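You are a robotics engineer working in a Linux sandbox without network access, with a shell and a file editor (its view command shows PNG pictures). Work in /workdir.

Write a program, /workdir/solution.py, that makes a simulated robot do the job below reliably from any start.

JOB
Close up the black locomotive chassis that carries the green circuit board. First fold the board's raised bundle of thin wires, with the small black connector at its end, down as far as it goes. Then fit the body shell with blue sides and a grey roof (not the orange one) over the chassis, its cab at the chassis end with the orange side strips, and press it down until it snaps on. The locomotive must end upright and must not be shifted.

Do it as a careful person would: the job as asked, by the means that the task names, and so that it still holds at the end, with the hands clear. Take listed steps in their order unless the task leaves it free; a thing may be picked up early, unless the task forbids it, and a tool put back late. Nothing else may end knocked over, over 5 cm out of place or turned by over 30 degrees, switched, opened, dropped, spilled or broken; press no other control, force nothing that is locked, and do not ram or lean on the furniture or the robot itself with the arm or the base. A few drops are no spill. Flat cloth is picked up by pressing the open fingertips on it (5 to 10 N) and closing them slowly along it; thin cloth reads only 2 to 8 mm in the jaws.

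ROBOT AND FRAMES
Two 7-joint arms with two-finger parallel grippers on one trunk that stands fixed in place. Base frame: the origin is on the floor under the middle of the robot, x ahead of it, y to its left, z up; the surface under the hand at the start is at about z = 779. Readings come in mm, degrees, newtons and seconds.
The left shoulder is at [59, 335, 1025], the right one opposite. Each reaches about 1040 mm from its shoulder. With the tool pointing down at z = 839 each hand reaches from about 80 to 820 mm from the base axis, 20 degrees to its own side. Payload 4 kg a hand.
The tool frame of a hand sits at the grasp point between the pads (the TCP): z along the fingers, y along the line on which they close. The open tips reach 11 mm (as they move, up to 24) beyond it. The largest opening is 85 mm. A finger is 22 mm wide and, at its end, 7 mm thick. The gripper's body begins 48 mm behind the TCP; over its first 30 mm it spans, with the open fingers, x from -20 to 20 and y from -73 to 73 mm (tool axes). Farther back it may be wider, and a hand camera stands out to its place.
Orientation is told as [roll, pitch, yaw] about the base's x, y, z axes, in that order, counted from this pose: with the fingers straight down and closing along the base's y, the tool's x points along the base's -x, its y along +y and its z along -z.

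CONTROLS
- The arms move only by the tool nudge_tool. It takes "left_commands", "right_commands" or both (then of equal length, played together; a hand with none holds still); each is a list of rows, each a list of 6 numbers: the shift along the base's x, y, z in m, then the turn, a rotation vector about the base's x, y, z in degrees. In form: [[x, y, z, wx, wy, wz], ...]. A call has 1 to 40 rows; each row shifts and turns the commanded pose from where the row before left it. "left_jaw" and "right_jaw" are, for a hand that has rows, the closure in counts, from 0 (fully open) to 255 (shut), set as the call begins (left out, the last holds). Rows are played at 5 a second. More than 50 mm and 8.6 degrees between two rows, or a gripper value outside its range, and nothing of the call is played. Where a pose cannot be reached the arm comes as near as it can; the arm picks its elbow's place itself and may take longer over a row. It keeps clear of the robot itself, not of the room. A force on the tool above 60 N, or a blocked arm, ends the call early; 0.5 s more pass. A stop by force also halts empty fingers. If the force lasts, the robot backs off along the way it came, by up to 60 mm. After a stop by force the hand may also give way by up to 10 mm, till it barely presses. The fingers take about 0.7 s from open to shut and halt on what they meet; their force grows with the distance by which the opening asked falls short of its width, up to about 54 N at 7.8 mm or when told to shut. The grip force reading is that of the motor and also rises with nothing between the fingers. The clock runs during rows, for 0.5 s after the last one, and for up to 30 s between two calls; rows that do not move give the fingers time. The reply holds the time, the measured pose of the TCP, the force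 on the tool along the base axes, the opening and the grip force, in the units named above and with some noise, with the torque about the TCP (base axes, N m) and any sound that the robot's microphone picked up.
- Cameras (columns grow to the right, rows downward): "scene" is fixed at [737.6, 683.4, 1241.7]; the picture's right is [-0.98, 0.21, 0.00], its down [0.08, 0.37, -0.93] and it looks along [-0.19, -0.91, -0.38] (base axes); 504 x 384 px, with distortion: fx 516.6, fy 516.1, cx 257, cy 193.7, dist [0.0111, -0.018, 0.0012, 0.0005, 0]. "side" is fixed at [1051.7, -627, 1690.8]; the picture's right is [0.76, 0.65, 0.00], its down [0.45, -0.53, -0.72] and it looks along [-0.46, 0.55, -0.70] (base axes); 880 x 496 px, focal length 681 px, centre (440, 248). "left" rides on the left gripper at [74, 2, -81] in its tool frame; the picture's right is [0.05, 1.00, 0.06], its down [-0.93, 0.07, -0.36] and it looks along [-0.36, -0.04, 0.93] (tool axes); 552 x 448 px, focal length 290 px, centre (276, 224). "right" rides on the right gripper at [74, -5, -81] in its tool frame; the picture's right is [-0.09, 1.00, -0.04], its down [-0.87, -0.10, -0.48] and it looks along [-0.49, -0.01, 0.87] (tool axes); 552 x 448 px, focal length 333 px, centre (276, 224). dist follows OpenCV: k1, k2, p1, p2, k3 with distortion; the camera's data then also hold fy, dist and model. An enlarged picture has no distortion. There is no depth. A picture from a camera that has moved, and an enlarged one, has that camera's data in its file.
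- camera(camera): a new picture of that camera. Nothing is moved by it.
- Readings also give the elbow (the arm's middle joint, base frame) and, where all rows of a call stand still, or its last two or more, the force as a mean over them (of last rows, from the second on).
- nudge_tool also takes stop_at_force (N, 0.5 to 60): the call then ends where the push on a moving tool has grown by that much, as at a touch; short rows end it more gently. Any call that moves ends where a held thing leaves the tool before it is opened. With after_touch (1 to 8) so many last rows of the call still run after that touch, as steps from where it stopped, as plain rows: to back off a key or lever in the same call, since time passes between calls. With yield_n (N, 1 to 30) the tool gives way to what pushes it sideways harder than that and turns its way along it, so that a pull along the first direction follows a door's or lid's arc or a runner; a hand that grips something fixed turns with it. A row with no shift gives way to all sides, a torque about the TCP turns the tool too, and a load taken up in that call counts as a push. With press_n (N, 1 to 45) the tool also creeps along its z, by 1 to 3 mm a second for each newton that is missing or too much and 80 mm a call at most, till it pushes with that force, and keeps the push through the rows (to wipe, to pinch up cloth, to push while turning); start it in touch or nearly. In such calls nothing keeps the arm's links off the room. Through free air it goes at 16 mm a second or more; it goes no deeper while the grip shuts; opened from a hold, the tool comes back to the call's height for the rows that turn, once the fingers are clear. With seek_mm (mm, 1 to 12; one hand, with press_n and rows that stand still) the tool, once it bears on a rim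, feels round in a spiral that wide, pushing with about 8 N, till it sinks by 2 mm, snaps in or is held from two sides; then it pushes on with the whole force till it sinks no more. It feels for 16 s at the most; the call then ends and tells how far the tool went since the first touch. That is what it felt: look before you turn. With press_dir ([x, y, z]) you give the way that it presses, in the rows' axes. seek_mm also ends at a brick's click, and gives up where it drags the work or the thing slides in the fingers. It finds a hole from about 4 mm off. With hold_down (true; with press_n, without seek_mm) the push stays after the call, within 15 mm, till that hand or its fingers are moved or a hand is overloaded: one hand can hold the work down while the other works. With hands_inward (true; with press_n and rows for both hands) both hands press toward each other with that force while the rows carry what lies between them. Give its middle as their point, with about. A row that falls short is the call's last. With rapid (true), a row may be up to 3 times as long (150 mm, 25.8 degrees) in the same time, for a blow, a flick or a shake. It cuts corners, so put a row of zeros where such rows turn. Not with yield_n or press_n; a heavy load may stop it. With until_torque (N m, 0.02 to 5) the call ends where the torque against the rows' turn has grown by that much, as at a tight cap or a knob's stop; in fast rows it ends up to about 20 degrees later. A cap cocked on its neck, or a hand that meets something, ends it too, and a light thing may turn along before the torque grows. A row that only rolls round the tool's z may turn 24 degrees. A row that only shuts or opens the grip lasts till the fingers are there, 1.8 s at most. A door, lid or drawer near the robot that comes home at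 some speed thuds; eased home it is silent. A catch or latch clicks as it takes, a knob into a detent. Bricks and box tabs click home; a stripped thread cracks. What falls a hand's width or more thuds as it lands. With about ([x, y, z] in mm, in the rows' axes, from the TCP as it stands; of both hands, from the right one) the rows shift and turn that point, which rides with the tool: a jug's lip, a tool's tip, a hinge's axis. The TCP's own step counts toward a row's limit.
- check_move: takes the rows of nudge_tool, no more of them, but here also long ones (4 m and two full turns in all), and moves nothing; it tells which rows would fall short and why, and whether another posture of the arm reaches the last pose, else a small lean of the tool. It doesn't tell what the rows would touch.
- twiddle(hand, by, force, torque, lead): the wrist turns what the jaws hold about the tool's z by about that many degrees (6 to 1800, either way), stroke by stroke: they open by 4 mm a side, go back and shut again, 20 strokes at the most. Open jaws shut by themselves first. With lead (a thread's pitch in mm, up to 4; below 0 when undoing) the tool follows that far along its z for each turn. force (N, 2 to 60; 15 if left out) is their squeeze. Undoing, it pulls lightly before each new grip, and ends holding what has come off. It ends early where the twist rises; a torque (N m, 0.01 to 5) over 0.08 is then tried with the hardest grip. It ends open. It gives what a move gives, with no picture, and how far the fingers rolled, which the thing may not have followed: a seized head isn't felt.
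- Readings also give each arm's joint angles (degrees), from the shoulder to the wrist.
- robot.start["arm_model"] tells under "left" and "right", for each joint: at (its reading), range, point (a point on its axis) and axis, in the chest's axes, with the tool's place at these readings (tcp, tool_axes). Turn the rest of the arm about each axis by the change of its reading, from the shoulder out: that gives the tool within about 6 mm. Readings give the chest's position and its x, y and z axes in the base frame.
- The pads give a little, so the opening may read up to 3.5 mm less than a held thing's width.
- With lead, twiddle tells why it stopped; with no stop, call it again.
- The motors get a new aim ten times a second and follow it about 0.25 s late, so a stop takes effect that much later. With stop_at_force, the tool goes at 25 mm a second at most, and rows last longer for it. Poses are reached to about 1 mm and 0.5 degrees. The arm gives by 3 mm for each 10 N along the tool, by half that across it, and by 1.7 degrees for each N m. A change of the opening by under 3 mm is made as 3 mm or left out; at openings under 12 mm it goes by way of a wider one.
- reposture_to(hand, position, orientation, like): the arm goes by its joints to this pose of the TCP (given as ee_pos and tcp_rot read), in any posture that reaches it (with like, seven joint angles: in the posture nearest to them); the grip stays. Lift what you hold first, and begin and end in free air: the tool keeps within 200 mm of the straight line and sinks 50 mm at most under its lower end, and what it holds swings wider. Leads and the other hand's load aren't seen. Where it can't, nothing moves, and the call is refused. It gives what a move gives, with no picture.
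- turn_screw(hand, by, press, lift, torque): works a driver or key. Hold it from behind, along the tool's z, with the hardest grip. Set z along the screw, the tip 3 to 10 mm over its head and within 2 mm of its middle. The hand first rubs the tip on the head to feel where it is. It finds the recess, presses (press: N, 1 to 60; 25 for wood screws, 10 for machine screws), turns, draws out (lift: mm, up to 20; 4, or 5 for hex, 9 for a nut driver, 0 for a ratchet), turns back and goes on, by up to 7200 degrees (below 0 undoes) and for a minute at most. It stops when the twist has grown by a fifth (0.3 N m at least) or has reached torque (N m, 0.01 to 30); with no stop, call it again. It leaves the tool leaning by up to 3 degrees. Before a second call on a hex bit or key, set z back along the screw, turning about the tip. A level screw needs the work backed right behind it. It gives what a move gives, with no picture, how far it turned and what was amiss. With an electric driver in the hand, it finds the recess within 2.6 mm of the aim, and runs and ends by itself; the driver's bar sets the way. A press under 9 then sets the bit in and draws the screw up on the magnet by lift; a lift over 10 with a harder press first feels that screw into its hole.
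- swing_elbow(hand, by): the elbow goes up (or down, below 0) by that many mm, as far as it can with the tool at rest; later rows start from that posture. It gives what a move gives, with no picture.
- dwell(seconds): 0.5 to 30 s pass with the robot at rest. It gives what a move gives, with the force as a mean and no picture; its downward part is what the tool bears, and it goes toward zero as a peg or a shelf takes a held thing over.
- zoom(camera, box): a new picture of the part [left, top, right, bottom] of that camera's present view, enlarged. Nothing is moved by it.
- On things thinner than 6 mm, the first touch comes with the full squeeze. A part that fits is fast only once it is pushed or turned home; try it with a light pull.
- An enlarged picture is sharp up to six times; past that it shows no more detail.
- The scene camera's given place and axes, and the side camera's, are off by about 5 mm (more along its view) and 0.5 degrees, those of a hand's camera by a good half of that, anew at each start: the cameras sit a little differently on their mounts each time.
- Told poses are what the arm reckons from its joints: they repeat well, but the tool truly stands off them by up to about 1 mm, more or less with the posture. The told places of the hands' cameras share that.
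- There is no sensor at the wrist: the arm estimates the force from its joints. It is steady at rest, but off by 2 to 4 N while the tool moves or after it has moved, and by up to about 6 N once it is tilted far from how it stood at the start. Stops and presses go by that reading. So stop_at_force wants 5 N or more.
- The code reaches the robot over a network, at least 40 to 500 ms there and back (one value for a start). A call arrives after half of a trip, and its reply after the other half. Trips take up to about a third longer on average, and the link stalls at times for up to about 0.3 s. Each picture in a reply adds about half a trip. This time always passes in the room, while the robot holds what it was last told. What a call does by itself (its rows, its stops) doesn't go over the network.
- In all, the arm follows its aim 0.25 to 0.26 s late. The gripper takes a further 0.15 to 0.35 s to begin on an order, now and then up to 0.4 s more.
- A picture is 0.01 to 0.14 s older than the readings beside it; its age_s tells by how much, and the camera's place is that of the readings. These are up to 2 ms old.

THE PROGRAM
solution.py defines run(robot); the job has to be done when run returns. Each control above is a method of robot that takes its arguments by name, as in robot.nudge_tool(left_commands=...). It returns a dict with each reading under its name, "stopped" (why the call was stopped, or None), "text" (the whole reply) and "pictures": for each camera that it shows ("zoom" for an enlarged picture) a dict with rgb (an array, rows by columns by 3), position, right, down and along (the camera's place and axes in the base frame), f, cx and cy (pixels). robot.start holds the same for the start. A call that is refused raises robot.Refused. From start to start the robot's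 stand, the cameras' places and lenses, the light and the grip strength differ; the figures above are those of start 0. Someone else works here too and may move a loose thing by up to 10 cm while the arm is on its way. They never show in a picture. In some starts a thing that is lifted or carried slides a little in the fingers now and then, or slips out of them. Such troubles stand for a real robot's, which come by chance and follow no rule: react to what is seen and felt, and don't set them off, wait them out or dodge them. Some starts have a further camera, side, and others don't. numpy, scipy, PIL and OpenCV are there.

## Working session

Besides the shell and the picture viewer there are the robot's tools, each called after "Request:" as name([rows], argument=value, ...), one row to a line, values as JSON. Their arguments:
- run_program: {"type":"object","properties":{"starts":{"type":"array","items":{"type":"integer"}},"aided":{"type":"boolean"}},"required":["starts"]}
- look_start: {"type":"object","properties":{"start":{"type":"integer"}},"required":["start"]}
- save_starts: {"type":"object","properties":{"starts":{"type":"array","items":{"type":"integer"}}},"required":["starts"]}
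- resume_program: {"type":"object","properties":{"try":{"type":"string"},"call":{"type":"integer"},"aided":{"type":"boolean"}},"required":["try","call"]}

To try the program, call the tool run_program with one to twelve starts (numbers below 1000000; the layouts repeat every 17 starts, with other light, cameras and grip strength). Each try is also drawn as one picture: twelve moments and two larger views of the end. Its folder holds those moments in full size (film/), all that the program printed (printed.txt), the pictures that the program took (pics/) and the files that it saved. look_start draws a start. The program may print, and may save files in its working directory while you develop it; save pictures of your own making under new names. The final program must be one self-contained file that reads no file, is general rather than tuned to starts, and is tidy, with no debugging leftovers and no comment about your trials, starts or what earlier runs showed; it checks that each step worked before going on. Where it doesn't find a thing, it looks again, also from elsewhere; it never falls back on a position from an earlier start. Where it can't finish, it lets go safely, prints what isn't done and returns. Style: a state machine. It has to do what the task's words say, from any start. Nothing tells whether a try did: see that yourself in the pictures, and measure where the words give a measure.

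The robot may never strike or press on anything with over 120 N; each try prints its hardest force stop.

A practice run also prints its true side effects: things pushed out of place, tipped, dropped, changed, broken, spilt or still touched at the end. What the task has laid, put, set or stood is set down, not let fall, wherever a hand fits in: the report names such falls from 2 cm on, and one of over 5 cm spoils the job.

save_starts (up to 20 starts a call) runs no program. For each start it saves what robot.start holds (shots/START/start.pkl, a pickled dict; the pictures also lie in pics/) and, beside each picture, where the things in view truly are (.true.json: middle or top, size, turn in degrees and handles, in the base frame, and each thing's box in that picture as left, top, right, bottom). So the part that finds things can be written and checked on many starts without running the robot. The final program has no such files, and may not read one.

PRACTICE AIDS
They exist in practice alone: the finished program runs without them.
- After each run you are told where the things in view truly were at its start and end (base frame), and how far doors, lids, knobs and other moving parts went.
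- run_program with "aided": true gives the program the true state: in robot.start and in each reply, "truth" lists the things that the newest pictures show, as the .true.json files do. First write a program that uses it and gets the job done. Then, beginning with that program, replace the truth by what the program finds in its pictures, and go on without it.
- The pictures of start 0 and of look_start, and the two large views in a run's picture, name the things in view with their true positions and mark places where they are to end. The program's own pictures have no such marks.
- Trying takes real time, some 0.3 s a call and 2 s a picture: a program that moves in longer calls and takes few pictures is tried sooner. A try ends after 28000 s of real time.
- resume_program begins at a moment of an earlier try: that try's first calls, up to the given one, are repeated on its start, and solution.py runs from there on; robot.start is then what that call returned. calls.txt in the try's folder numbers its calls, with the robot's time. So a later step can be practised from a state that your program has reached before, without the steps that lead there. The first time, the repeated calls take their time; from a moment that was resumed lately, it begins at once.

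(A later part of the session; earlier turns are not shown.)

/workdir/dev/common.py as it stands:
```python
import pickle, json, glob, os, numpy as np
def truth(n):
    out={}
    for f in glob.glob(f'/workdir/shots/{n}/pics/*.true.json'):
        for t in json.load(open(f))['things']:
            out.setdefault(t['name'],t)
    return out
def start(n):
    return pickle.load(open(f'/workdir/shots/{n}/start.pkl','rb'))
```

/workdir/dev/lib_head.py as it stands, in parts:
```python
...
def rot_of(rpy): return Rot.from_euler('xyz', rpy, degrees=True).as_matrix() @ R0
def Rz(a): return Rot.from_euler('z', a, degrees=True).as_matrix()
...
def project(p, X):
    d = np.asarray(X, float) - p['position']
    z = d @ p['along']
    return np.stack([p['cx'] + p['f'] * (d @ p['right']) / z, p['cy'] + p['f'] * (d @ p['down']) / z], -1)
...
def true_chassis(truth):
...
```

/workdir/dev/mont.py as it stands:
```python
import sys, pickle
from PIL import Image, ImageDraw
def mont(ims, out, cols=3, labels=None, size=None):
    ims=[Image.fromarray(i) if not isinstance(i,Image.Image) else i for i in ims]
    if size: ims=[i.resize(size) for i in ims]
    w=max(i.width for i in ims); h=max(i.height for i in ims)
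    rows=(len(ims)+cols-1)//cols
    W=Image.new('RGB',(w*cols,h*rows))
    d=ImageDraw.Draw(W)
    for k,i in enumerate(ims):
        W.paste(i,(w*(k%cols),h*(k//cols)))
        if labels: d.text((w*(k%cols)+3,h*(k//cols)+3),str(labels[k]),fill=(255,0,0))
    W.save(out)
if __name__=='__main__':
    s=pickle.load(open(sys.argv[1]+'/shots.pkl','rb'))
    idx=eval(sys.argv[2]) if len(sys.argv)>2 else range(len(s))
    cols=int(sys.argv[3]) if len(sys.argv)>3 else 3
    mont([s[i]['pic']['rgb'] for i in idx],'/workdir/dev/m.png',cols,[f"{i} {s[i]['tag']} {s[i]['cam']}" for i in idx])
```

```bash
cd /workdir && python3 - <<'E'
import sys; sys.path.insert(0,'dev')
from common import *
for n in range(17,37):
    t=truth(n); s=start(n)
    c=t.get('locomotive chassis',{}); h=t.get('blue spare shell',{})
    print(n,n%17,c.get('centre'),c.get('size'),c.get('yaw'),h.get('centre'),h.get('size'),h.get('yaw'),h.get('tilt'),t.get('wire harness',{}).get('now'),list(s['pictures']))
E
ls runs; python3 dev/mont.py runs/*_start3 "range(0,56,4)" 4
```

```text
17 0 [749.0, 14.0, 819.0] [208.0, 36.0, 43.0] -72.0 [574.0, -80.0, 797.0] [184.0, 35.0, 36.0] -83.0 0 -40.0 ['scene', 'right', 'left', 'side']
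18 1 [650.0, 38.0, 814.0] [208.0, 36.0, 43.0] -80.0 [453.0, -21.0, 792.0] [184.0, 35.0, 36.0] -96.0 0 -40.0 ['scene', 'right', 'left', 'side']
19 2 [645.0, 38.0, 821.0] [208.0, 36.0, 43.0] -75.0 [462.0, -35.0, 799.0] [184.0, 35.0, 36.0] -80.0 0 -40.0 ['scene', 'right', 'left', 'side']
20 3 [669.0, 17.0, 822.0] [208.0, 36.0, 43.0] -79.0 [474.0, -39.0, 800.0] [184.0, 35.0, 36.0] -96.0 0 -40.0 ['scene', 'right', 'left', 'side']
21 4 [652.0, 98.0, 821.0] [208.0, 36.0, 43.0] -71.0 [463.0, 10.0, 799.0] [184.0, 35.0, 36.0] -88.0 0 -40.0 ['scene', 'right', 'left', 'side']
22 5 [756.0, 17.0, 818.0] [208.0, 36.0, 43.0] -79.0 [549.0, -44.0, 796.0] [184.0, 35.0, 36.0] -75.0 0 -40.0 ['scene', 'right', 'left', 'side']
23 6 [821.0, 17.0, 820.0] [208.0, 36.0, 43.0] -71.0 [626.0, -77.0, 798.0] [184.0, 35.0, 36.0] -56.0 0 -40.0 ['scene', 'right', 'left', 'side']
24 7 [614.0, 32.0, 826.0] [208.0, 36.0, 43.0] -77.0 [424.0, -44.0, 804.0] [184.0, 35.0, 36.0] -85.0 0 -40.0 ['scene', 'right', 'left', 'side']
25 8 [796.0, -9.0, 824.0] [208.0, 36.0, 43.0] -78.0 [599.0, -74.0, 802.0] [184.0, 35.0, 36.0] -71.0 0 -40.0 ['scene', 'right', 'left', 'side']
26 9 [613.0, 57.0, 819.0] [208.0, 36.0, 43.0] -77.0 [431.0, -21.0, 796.0] [184.0, 35.0, 36.0] -64.0 0 -40.0 ['scene', 'right', 'left', 'side']
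27 10 [658.0, 75.0, 814.0] [208.0, 36.0, 43.0] -74.0 [461.0, -17.0, 792.0] [184.0, 35.0, 36.0] -61.0 0 -40.0 ['scene', 'right', 'left', 'side']
28 11 [676.0, 85.0, 810.0] [208.0, 36.0, 43.0] -71.0 [495.0, -19.0, 788.0] [184.0, 35.0, 36.0] -81.0 0 -40.0 ['scene', 'right', 'left', 'side']
29 12 [656.0, 171.0, 813.0] [208.0, 36.0, 43.0] -70.0 [479.0, 83.0, 791.0] [184.0, 35.0, 36.0] -66.0 0 -40.0 ['scene', 'right', 'left', 'side']
30 13 [663.0, 141.0, 811.0] [208.0, 36.0, 43.0] -70.0 [488.0, 39.0, 789.0] [184.0, 35.0, 36.0] -50.0 0 -40.0 ['scene', 'right', 'left', 'side']
31 14 [726.0, -25.0, 824.0] [208.0, 36.0, 43.0] -83.0 [525.0, -70.0, 802.0] [184.0, 35.0, 36.0] -66.0 0 -40.0 ['scene', 'right', 'left', 'side']
32 15 [641.0, 74.0, 811.0] [208.0, 36.0, 43.0] -74.0 [455.0, -12.0, 789.0] [184.0, 35.0, 36.0] -72.0 0 -40.0 ['scene', 'right', 'left', 'side']
33 16 [638.0, 79.0, 825.0] [208.0, 36.0, 43.0] -74.0 None None None None -40.0 ['scene', 'right', 'left', 'side']
34 0 [749.0, 14.0, 819.0] [208.0, 36.0, 43.0] -72.0 [574.0, -80.0, 797.0] [184.0, 35.0, 36.0] -83.0 0 -40.0 ['scene', 'right', 'left', 'side']
35 1 [650.0, 38.0, 814.0] [208.0, 36.0, 43.0] -80.0 [453.0, -21.0, 792.0] [184.0, 35.0, 36.0] -96.0 0 -40.0 ['scene', 'right', 'left', 'side']
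36 2 [645.0, 38.0, 821.0] [208.0, 36.0, 43.0] -75.0 None None None None -40.0 ['scene', 'right', 'left', 'side']
002_start1
003_start1
004_start1
005_start1
006_start1
007_start3
```

View /workdir/dev/m.png

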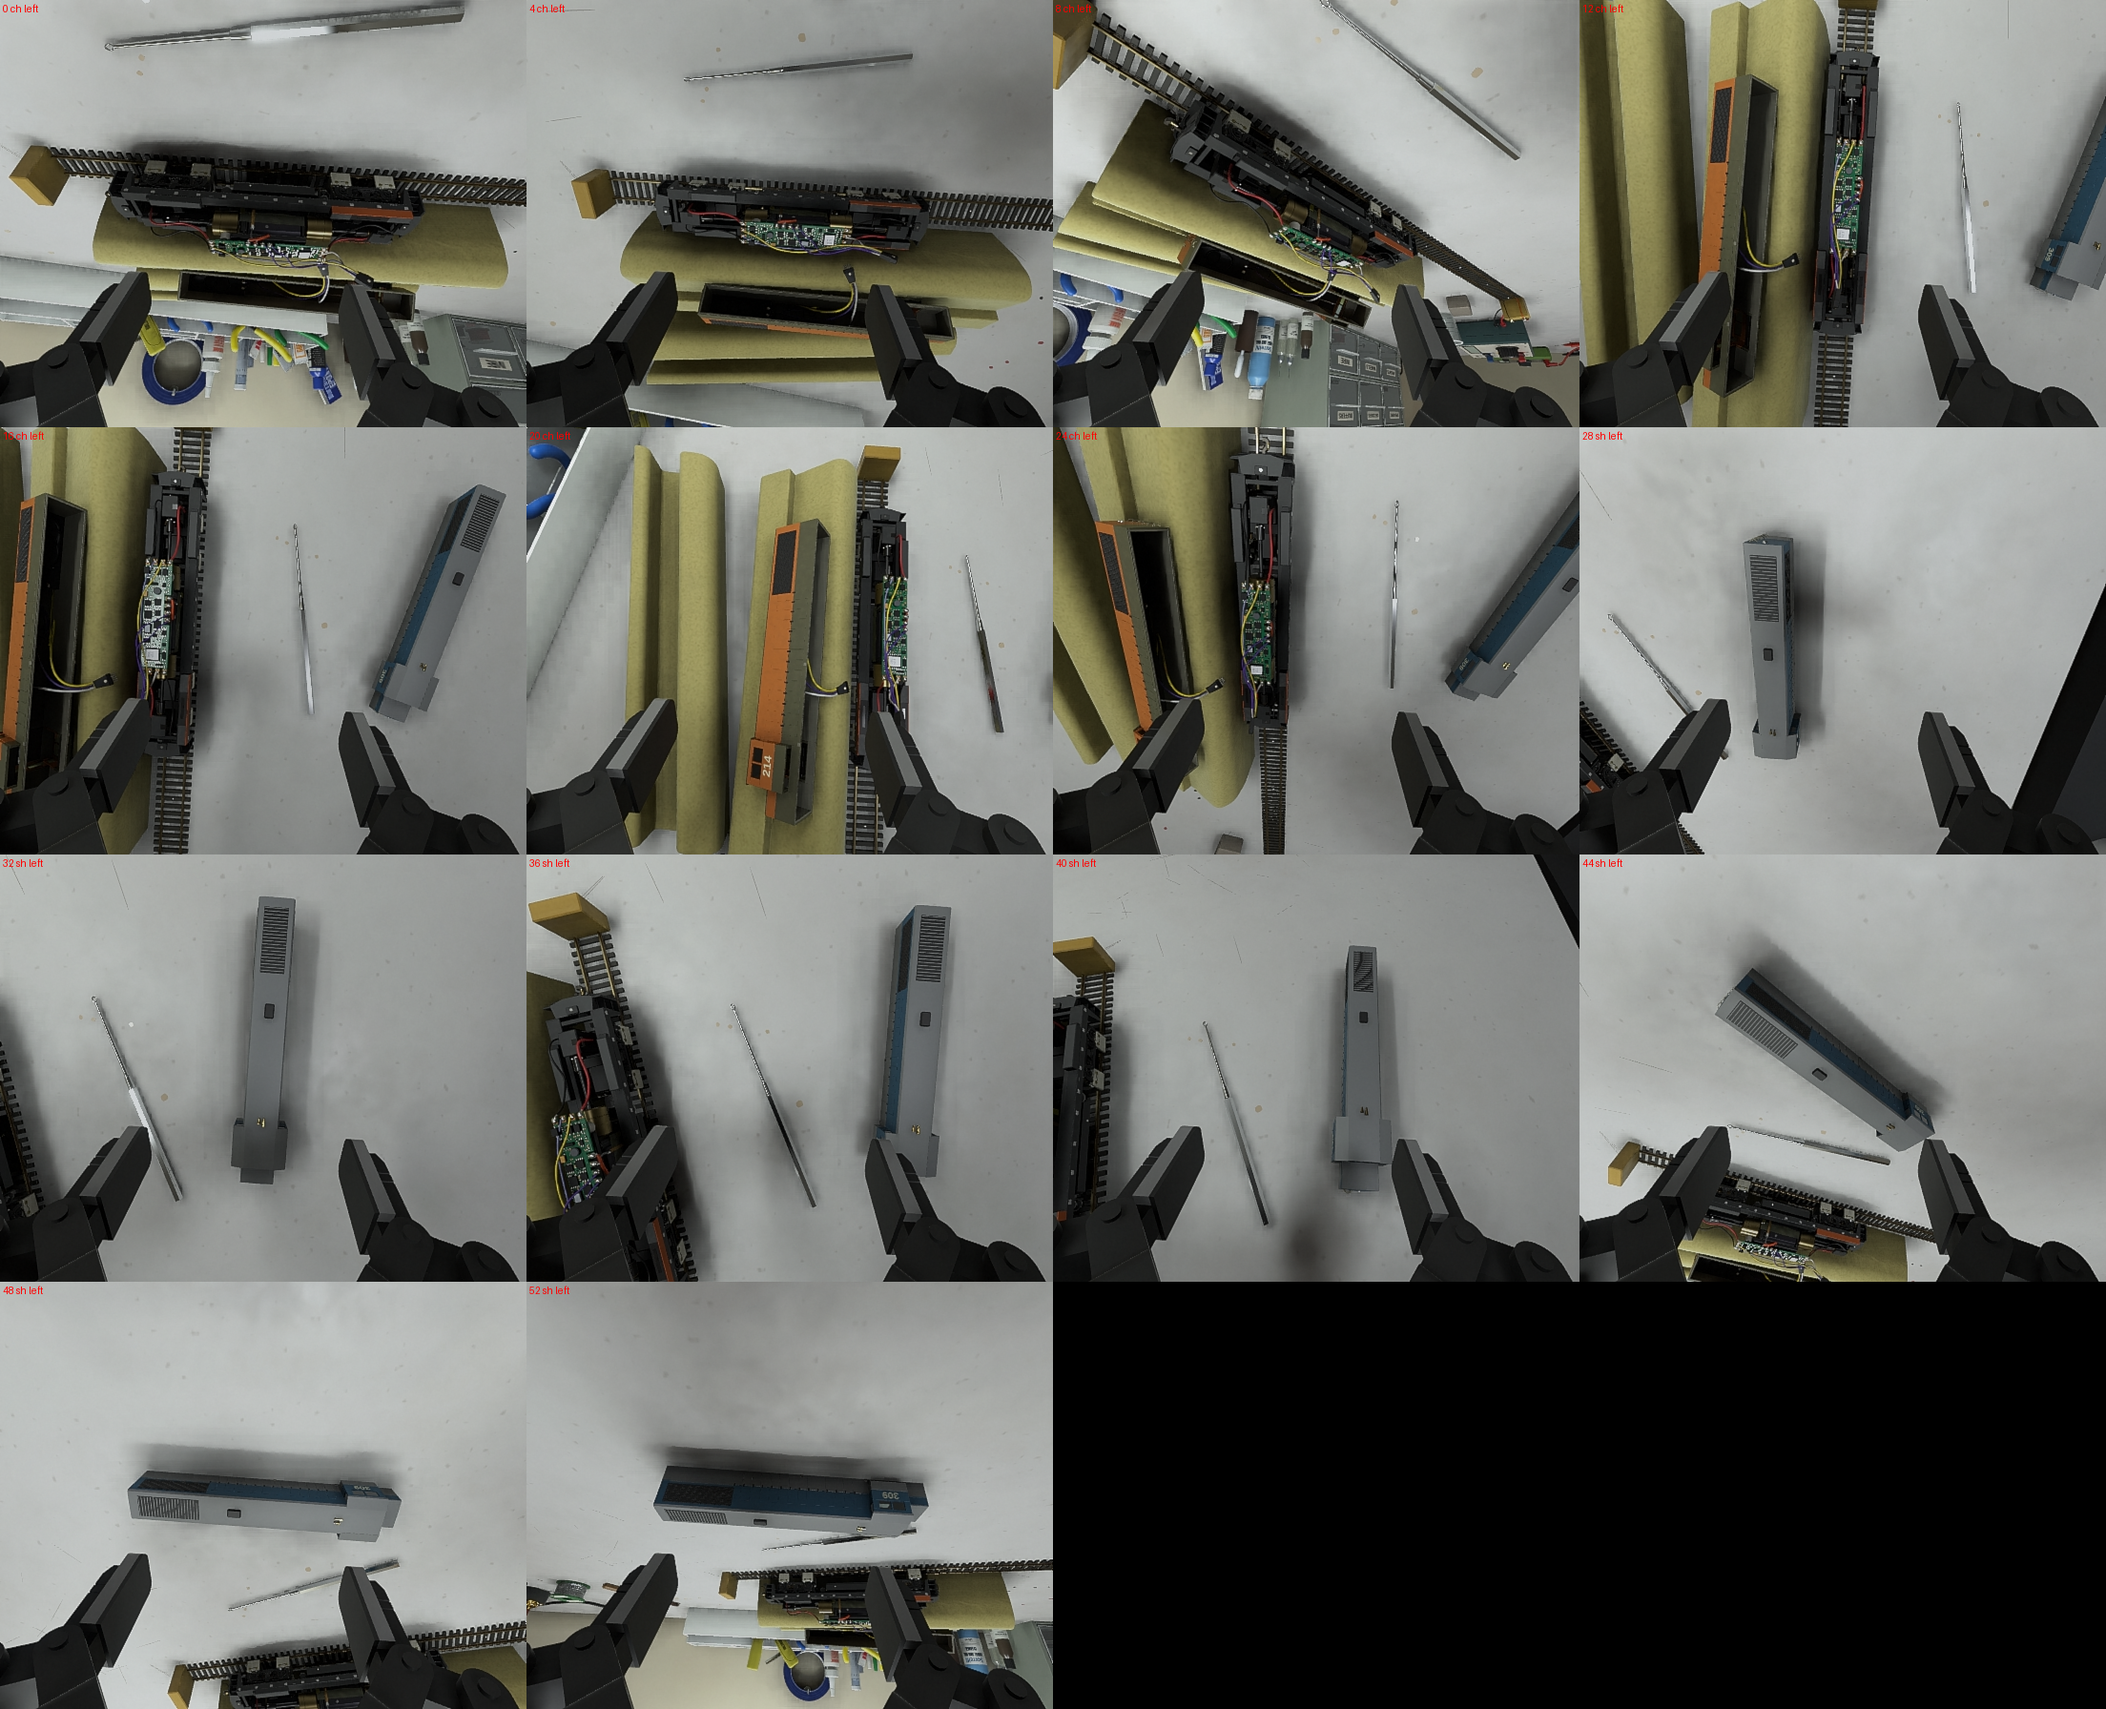

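```bash
cd /workdir && cat > dev/calib.py <<'E'
import sys; sys.path.insert(0,'/workdir/dev')
import pickle, numpy as np, cv2
from scipy.optimize import least_squares
from lib_head import *
s=pickle.load(open('/workdir/runs/007_start3/shots.pkl','rb'))
sift=cv2.SIFT_create(contrastThreshold=0.02)
F=[]
for i,x in enumerate(s):
    if 'zoom' not in x['cam']: continue
    p=x['pic']; g=cv2.cvtColor(p['rgb'],cv2.COLOR_RGB2GRAY)
    k,d=sift.detectAndCompute(g,None)
    if d is None or len(k)<3: continue
    uv=np.array([a.pt for a in k])+0.25
    r=np.c_[(uv[:,0]-p['cx'])/p['f'],(uv[:,1]-p['cy'])/p['f'],np.ones(len(uv))]
    r/=np.linalg.norm(r,axis=1)[:,None]
    F.append((i//4,np.stack([p['right'],p['down'],p['along']],1),p['position'],r,d,x['tag']))
M=[]
bf=cv2.BFMatcher()
for a in range(len(F)):
    for b in range(a):
        if F[a][0]==F[b][0] or F[a][5]!=F[b][5]: continue
        for m,n in bf.knnMatch(F[a][4],F[b][4],k=2):
            if m.distance<0.7*n.distance: M.append((F[a][1],F[a][2],F[a][3][m.queryIdx],F[b][1],F[b][2],F[b][3][m.trainIdx]))
Ra,Pa,ra,Rb,Pb,rb=[np.array(v) for v in zip(*M)]
def res(x):
    dR=Rot.from_rotvec(x[3:],degrees=True).as_matrix()
    oa=Pa+Ra@x[:3]; ob=Pb+Rb@x[:3]
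    da=np.einsum('nij,nj->ni',Ra@dR,ra); db=np.einsum('nij,nj->ni',Rb@dR,rb)
    n=np.cross(da,db); n/=np.linalg.norm(n,axis=1)[:,None]
    return ((oa-ob)*n).sum(1)
x=np.zeros(6)
for sc in (2,0.5,0.15):
    r=least_squares(res,x,loss='cauchy',f_scale=sc); x=r.x
    print(len(M),x.round(3),np.median(abs(res(x))),(abs(res(x))<0.3).sum())
print(np.sqrt(np.diag(np.linalg.inv(r.jac.T@r.jac)))*0.15)
np.save('/workdir/dev/he3.npy',x)
E
python3 dev/calib.py
cat > dev/ortho.py <<'E'
import sys; sys.path.insert(0,'/workdir/dev')
import pickle, numpy as np, cv2
from lib_head import *
s=pickle.load(open('/workdir/runs/007_start3/shots.pkl','rb'))
he=np.load('/workdir/dev/he3.npy')
C,yaw=true_chassis(s[-1]['truth']); A=Rz(yaw)
sh=s[-1]['truth']['blue spare shell']; S=np.array(sh['centre']); S[2]=C[2]-39.75; B=Rz(sh['yaw']+180)
def fix(p):
    R=np.stack([p['right'],p['down'],p['along']],1); R2=R@Rot.from_rotvec(he[3:],degrees=True).as_matrix()
    return dict(p,position=p['position']+R@he[:3],right=R2[:,0],down=R2[:,1],along=R2[:,2],cx=p['cx']-.5,cy=p['cy']-.5)
def ortho(view,O,M,axis,val,vr,k=9,xr=(-108,108),gain=1.0):
    xs=np.arange(xr[0],xr[1],1/k); vs=np.arange(vr[1],vr[0],-1/k)
    X,V=np.meshgrid(xs,vs); P=np.stack([X,V,np.full_like(X,val)] if axis=='z' else [X,np.full_like(X,val),V],-1)@M.T+O
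    out=np.zeros(X.shape+(3,),np.uint8)
    for i in range(view*4,view*4+4):
        p=fix(s[i]['pic']); uv=project(p,P).astype(np.float32)
        im=cv2.remap(p['rgb'],uv[...,0],uv[...,1],cv2.INTER_CUBIC)
        ok=(uv[...,0]>1)&(uv[...,0]<550)&(uv[...,1]>1)&(uv[...,1]<446); out[ok]=im[ok]
    out=(255*(out/255.)**(1/gain)).astype(np.uint8)
    for x in range(int(np.ceil(xr[0]/5))*5,xr[1],5):
        u=int(round((x-xr[0])*k)); cv2.line(out,(u,0),(u,12 if x%10==0 else 6),(255,0,255),1)
        if x%10==0: cv2.putText(out,str(x),(u+2,22),0,0.4,(255,0,255),1)
        for v in range(int(np.ceil(vr[0]/5))*5,vr[1],5): cv2.circle(out,(u,int(round((vr[1]-v)*k))),1,(255,0,255),-1)
    for v in range(int(np.ceil(vr[0]/5))*5,vr[1],5): cv2.putText(out,str(v),(2,int((vr[1]-v)*k)+4),0,0.4,(255,0,255),1)
    cv2.putText(out,f'view {view} {axis}={val}',(40,out.shape[0]-6),0,0.5,(255,0,0),1)
    return out
def save(l): cv2.imwrite('/workdir/dev/m.png',np.vstack(l)[...,::-1])
E
cd dev && python3 -c "
from ortho import *
save([ortho(0,C,A,'y',18,(-22,12),gain=1.5),ortho(1,C,A,'y',18,(-10,10),gain=1.5),ortho(3,C,A,'z',16.5,(-14,14),gain=1.3),ortho(1,C,A,'z',16.5,(-14,14),gain=1.3),ortho(3,C,A,'z',0,(-22,22),gain=1.7)])"
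```

```text
4202 [  4.094 -13.412 213.424 -42.643  21.872  10.962] 10.813888405247383 204
4202 [  4.895 -11.732 215.418 -44.313  21.451  11.268] 10.839609909615708 282
4202 [  5.346 -10.96  215.499 -44.104  21.548  11.352] 10.818756805754838 285
[0.05318816 0.0661389  0.08082114 0.07929844 0.03884296 0.05667774]
```

View /workdir/dev/m.png

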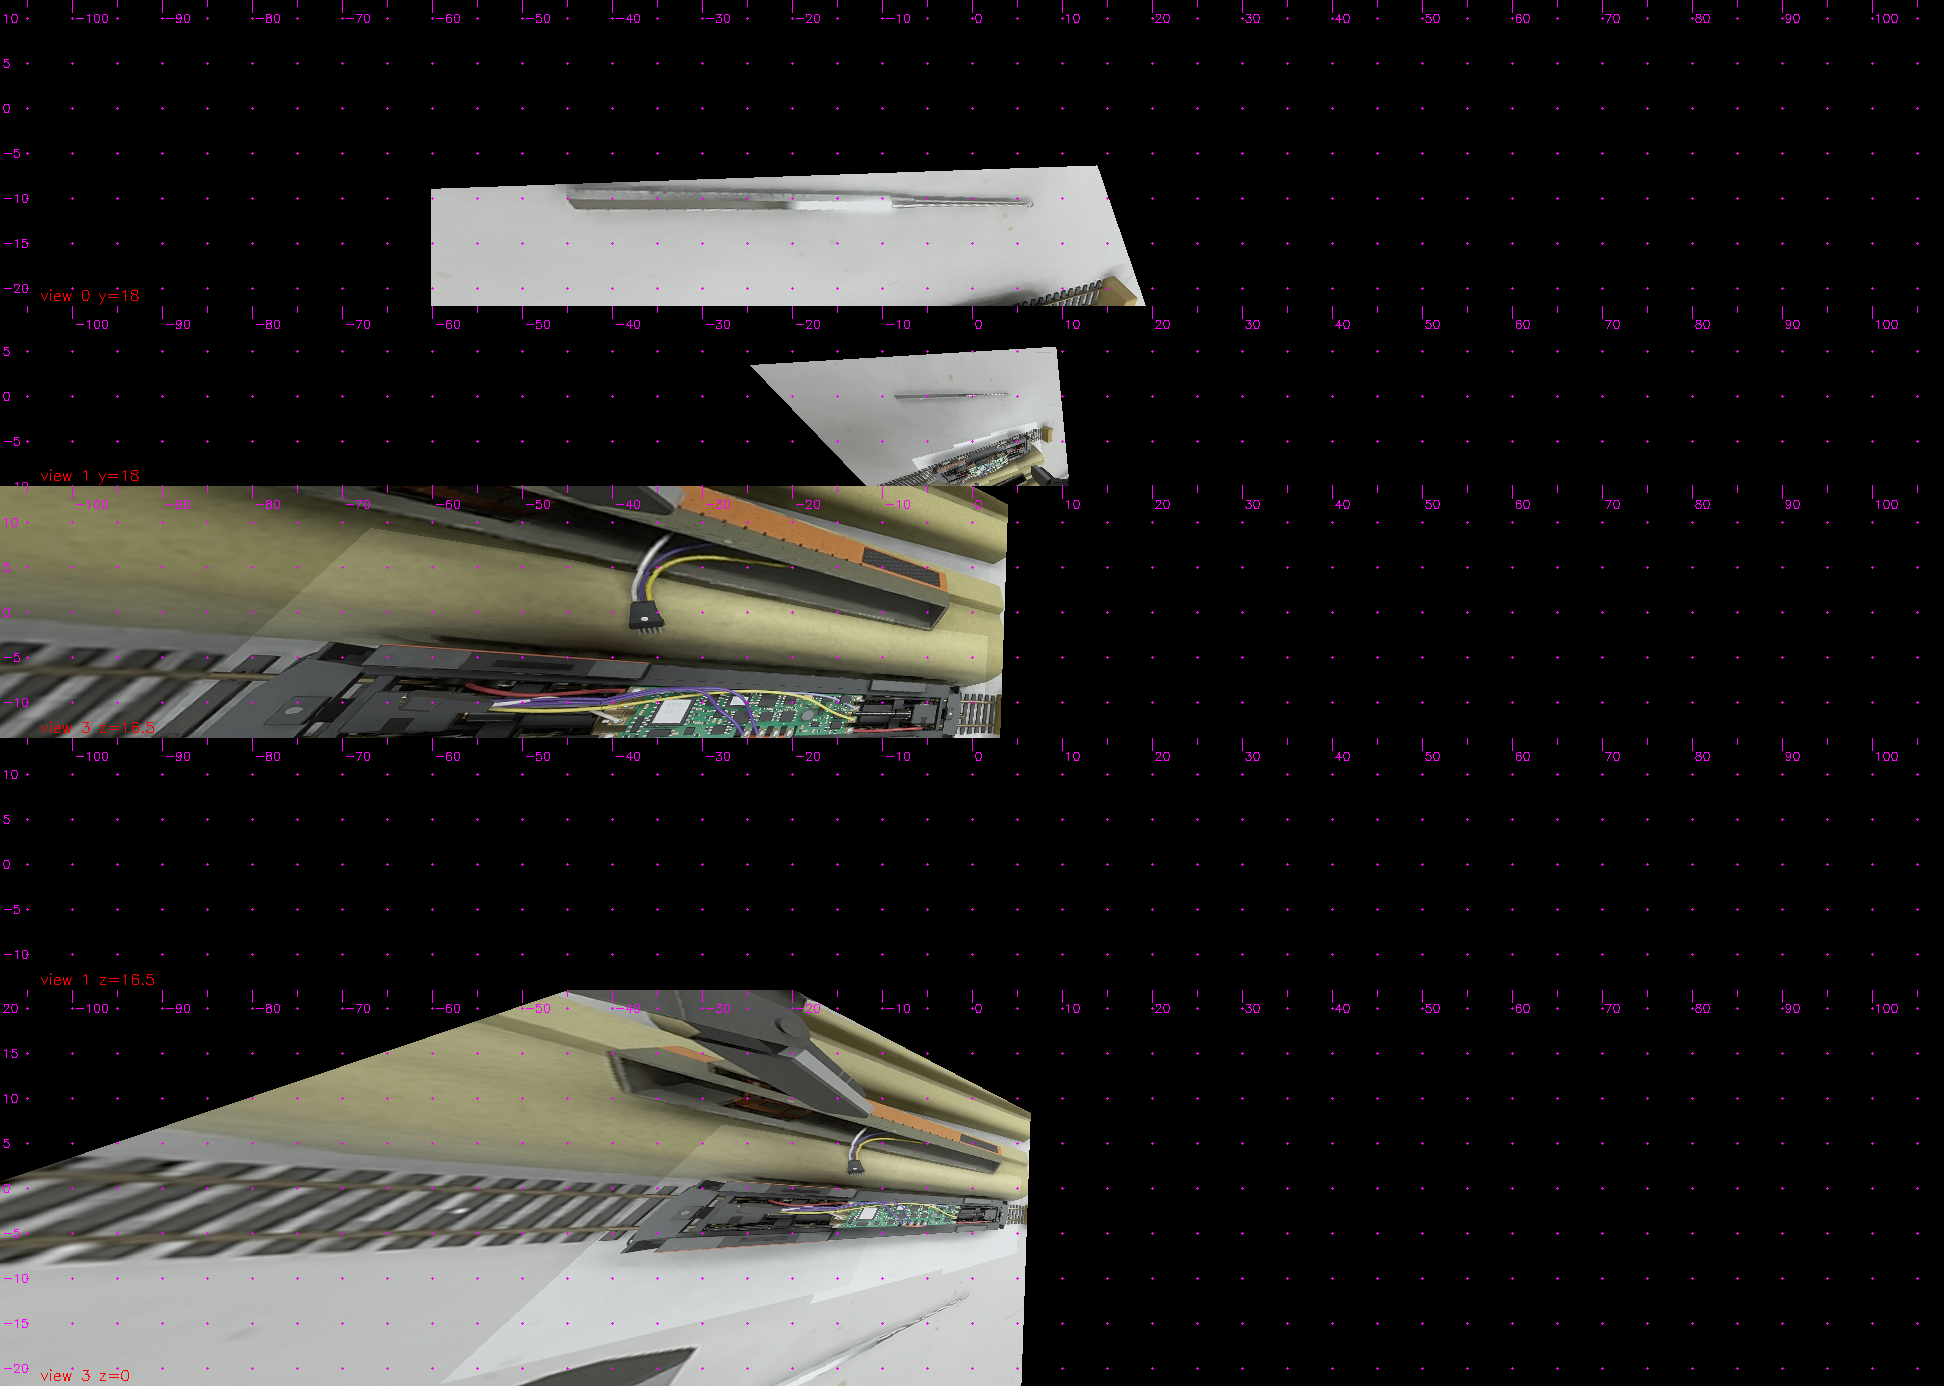

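```bash
cd /workdir && python3 - <<'E'
s=open('dev/calib.py').read()
s=s[:s.index("x=np.zeros(6)")]+'''
x=np.zeros(6)
print(np.histogram(abs(res(x)),[0,.3,.6,1,2,3,5,10,100])[0])
for sc in (2,1,0.5,0.3,0.15,0.1):
    for it in range(5):
        r=res(x); J=np.stack([(res(x+1e-3*e)-r)/1e-3 for e in np.eye(6)],1)
        w=np.clip(1-(r/(3*sc))**2,0,1)**2/sc**2
        Pr=np.diag(1/np.array([2,2,2,.3,.3,.3])**2)
        H=J.T@(J*w[:,None])+Pr
        x=x-np.linalg.solve(H,J.T@(w*r)+Pr@x)
    print(len(M),x.round(3),(abs(res(x))<0.3).sum(),(abs(res(x))<0.1).sum())
print(np.sqrt(np.diag(np.linalg.inv(H))))
np.save('/workdir/dev/he3.npy',x)
'''
open('dev/calib.py','w').write(s)
E
python3 dev/calib.py; cd dev && python3 -c "
from ortho import *
save([ortho(0,C,A,'y',18,(-22,12),gain=1.5),ortho(1,C,A,'y',18,(-10,10),gain=1.5),ortho(3,C,A,'z',16.5,(-14,14),gain=1.3),ortho(1,C,A,'z',16.5,(-14,14),gain=1.3),ortho(3,C,A,'z',0,(-22,22),gain=1.7)])"
```

```text
[ 126   98  103  253  139  290  427 2462]
4202 [-1.963 -7.053 -1.963 -0.562  0.221  0.418] 401 165
4202 [-1.13  -4.849 -4.053  0.052  0.014  0.196] 544 252
4202 [-0.889 -4.579 -4.573  0.127 -0.059  0.136] 566 273
4202 [-0.819 -4.745 -4.689  0.079 -0.077  0.127] 566 281
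4202 [-0.807 -4.619 -5.002  0.095 -0.065  0.106] 560 300
4202 [-0.729 -4.471 -5.289  0.123 -0.079  0.089] 551 314
[0.05283527 0.05354427 0.06089805 0.01374556 0.01416363 0.00697611]
```

View /workdir/dev/m.png

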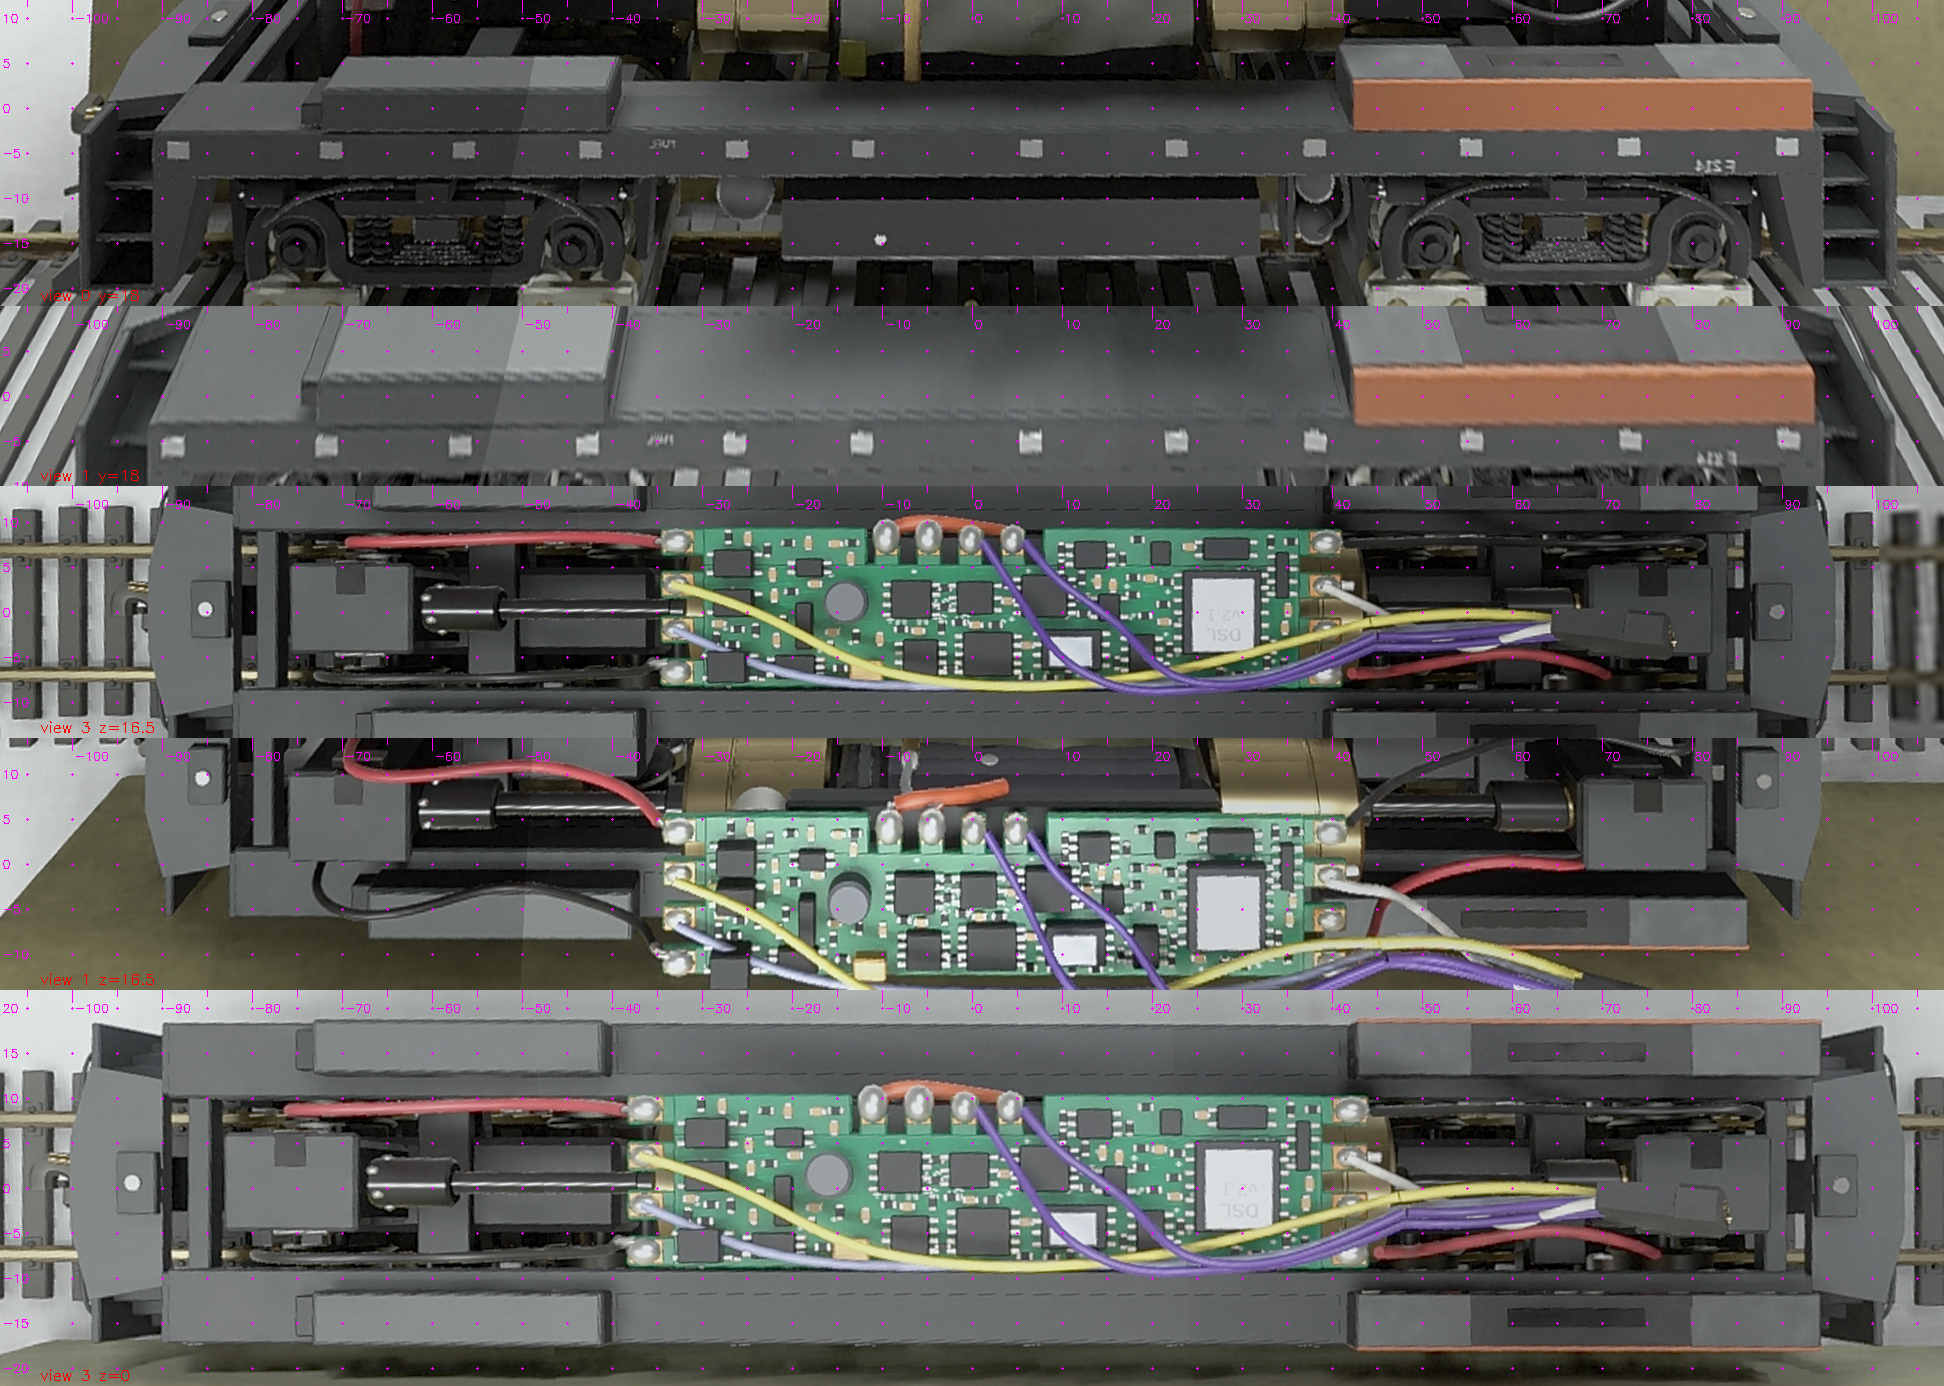

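```bash
cd /workdir/dev && python3 -c "
from ortho import *
xr=(-100,100)
save([ortho(8,S,B,'z',33,(-21,21),gain=1.4,xr=xr),ortho(12,S,B,'z',33,(-19,21),gain=1.4,xr=xr),ortho(13,S,B,'y',11.7,(-4,38),gain=1.6,xr=xr),ortho(12,S,B,'y',11.7,(-4,38),gain=1.6,xr=xr)])"
```

```text
(no output)
```

View /workdir/dev/m.png

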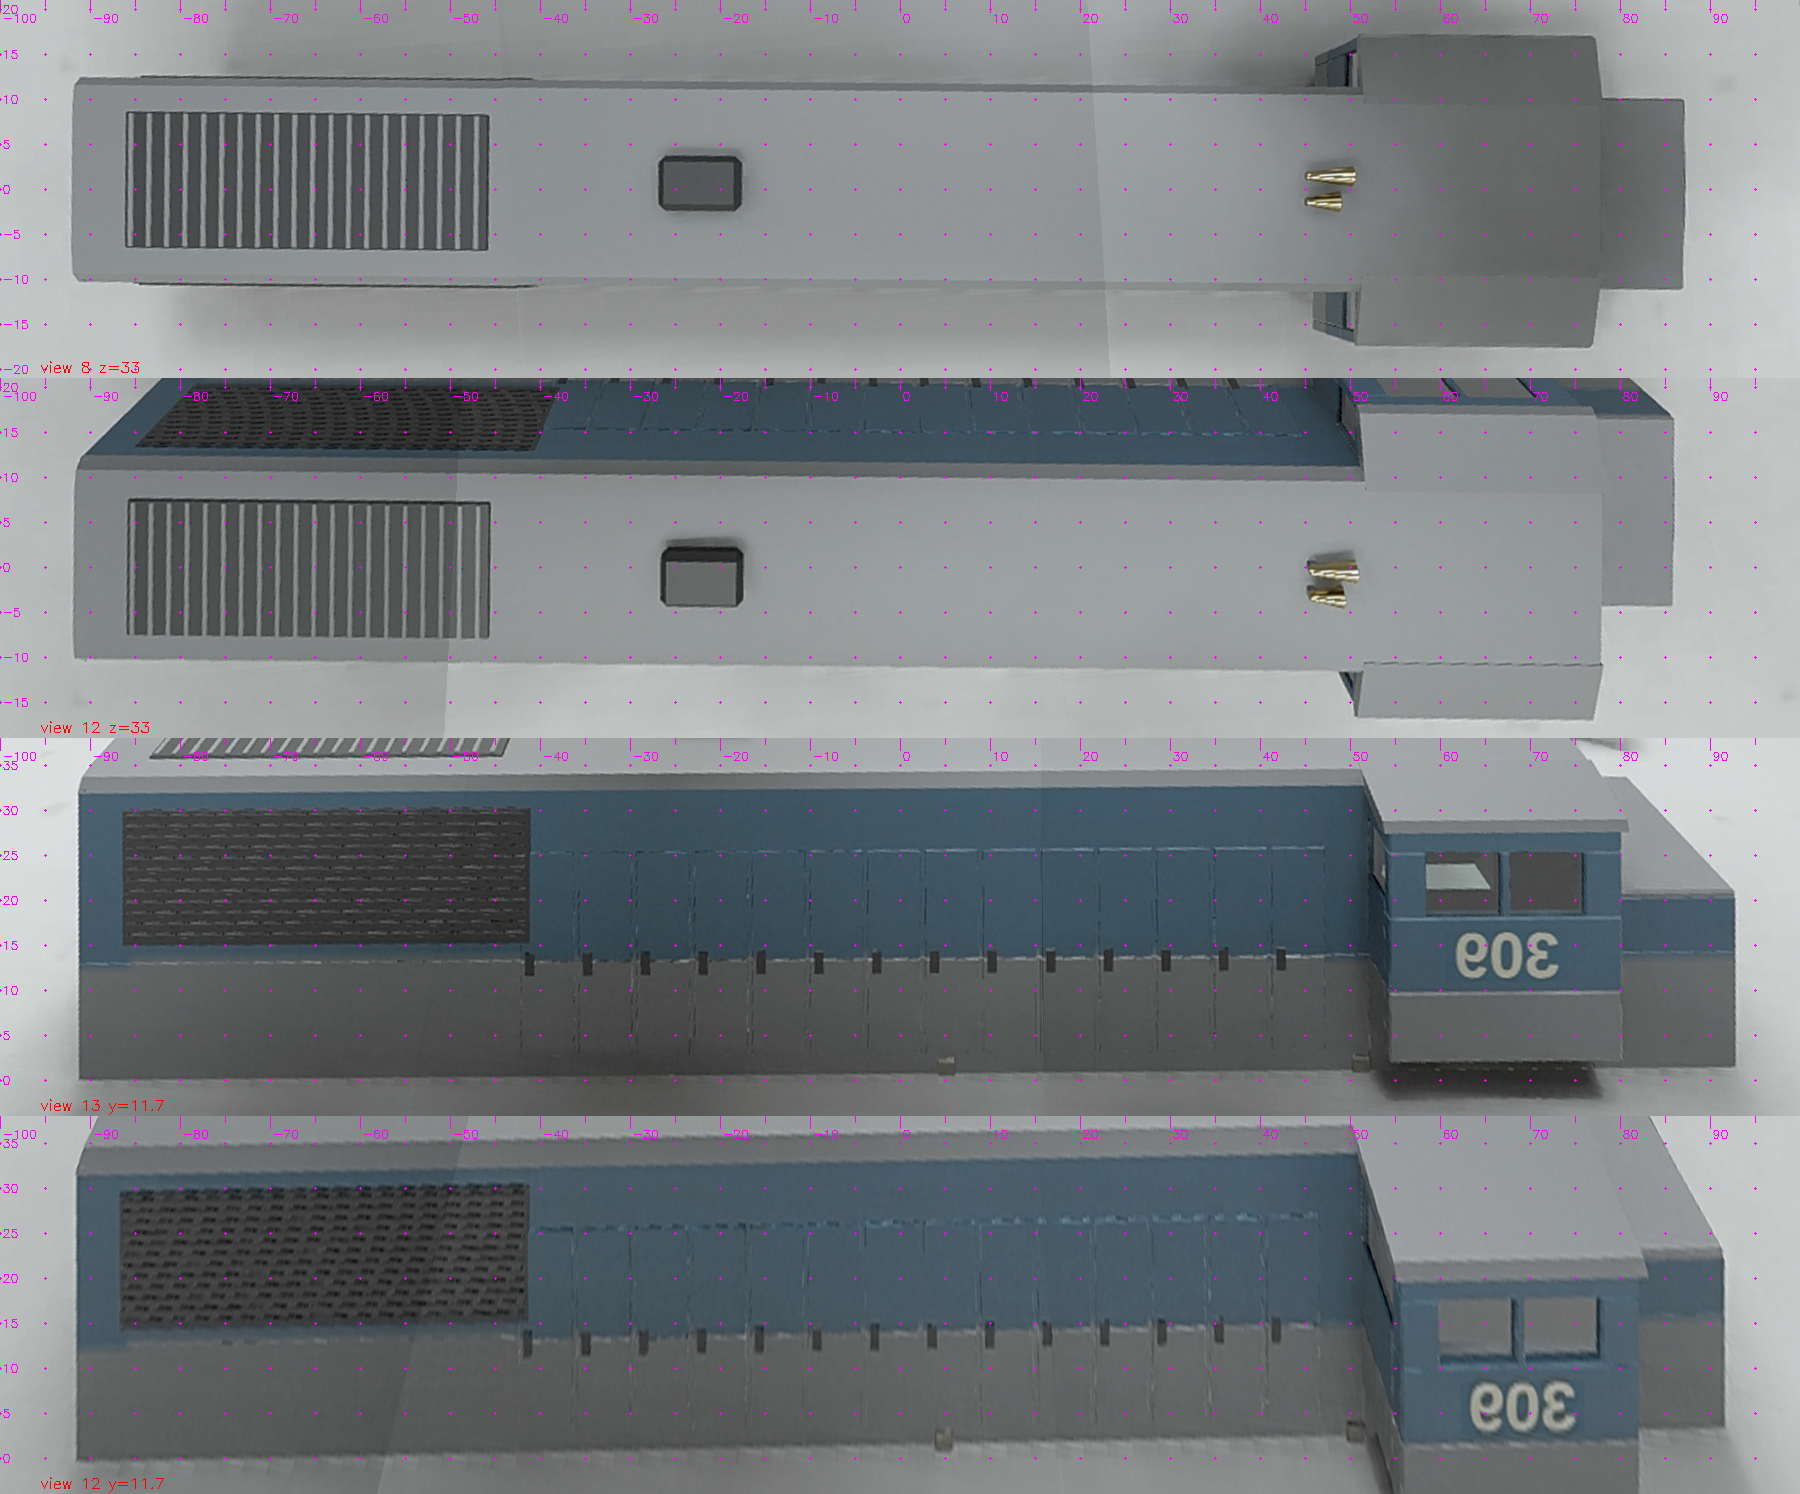

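```bash
cd /workdir/dev && python3 -c "
from ortho import *
from common import *
def fing(p,P,R,x=11,k=6):
    ys=np.arange(-75,75,1/k); zs=np.arange(20,-45,-1/k); Y,Z=np.meshgrid(ys,zs)
    X=np.stack([np.full_like(Y,x),Y,Z],-1)@R.T+P
    uv=project(p,X).astype(np.float32); out=cv2.remap(p['rgb'],uv[...,0],uv[...,1],cv2.INTER_CUBIC)
    out=(255*(out/255.)**(1/1.5)).astype(np.uint8)
    for y in range(-70,75,5):
        for z in range(-40,20,5): cv2.circle(out,(int((y+75)*k),int((20-z)*k)),1,(255,0,255),-1)
        if y%10==0: cv2.putText(out,str(y),(int((y+75)*k),12),0,0.4,(255,0,255),1)
    for z in range(-40,20,10): cv2.putText(out,str(z),(420,int((20-z)*k)+4),0,0.4,(255,0,255),1)
    return out
l=[]
for i in (0,32):
    r=s[i]['read']; l.append(fing(fix(s[i]['pic']),np.array(r['left_ee_pos']),rot_of(r['left_tcp_rot'])))
for n in (0,5,7,12):
    r=start(n); l.append(fing(r['pictures']['left'],np.array(r['left_ee_pos']),rot_of(r['left_tcp_rot'])))
save([np.hstack(l[i:i+2]) for i in (0,2,4)])
"
```

```text
(no output)
```

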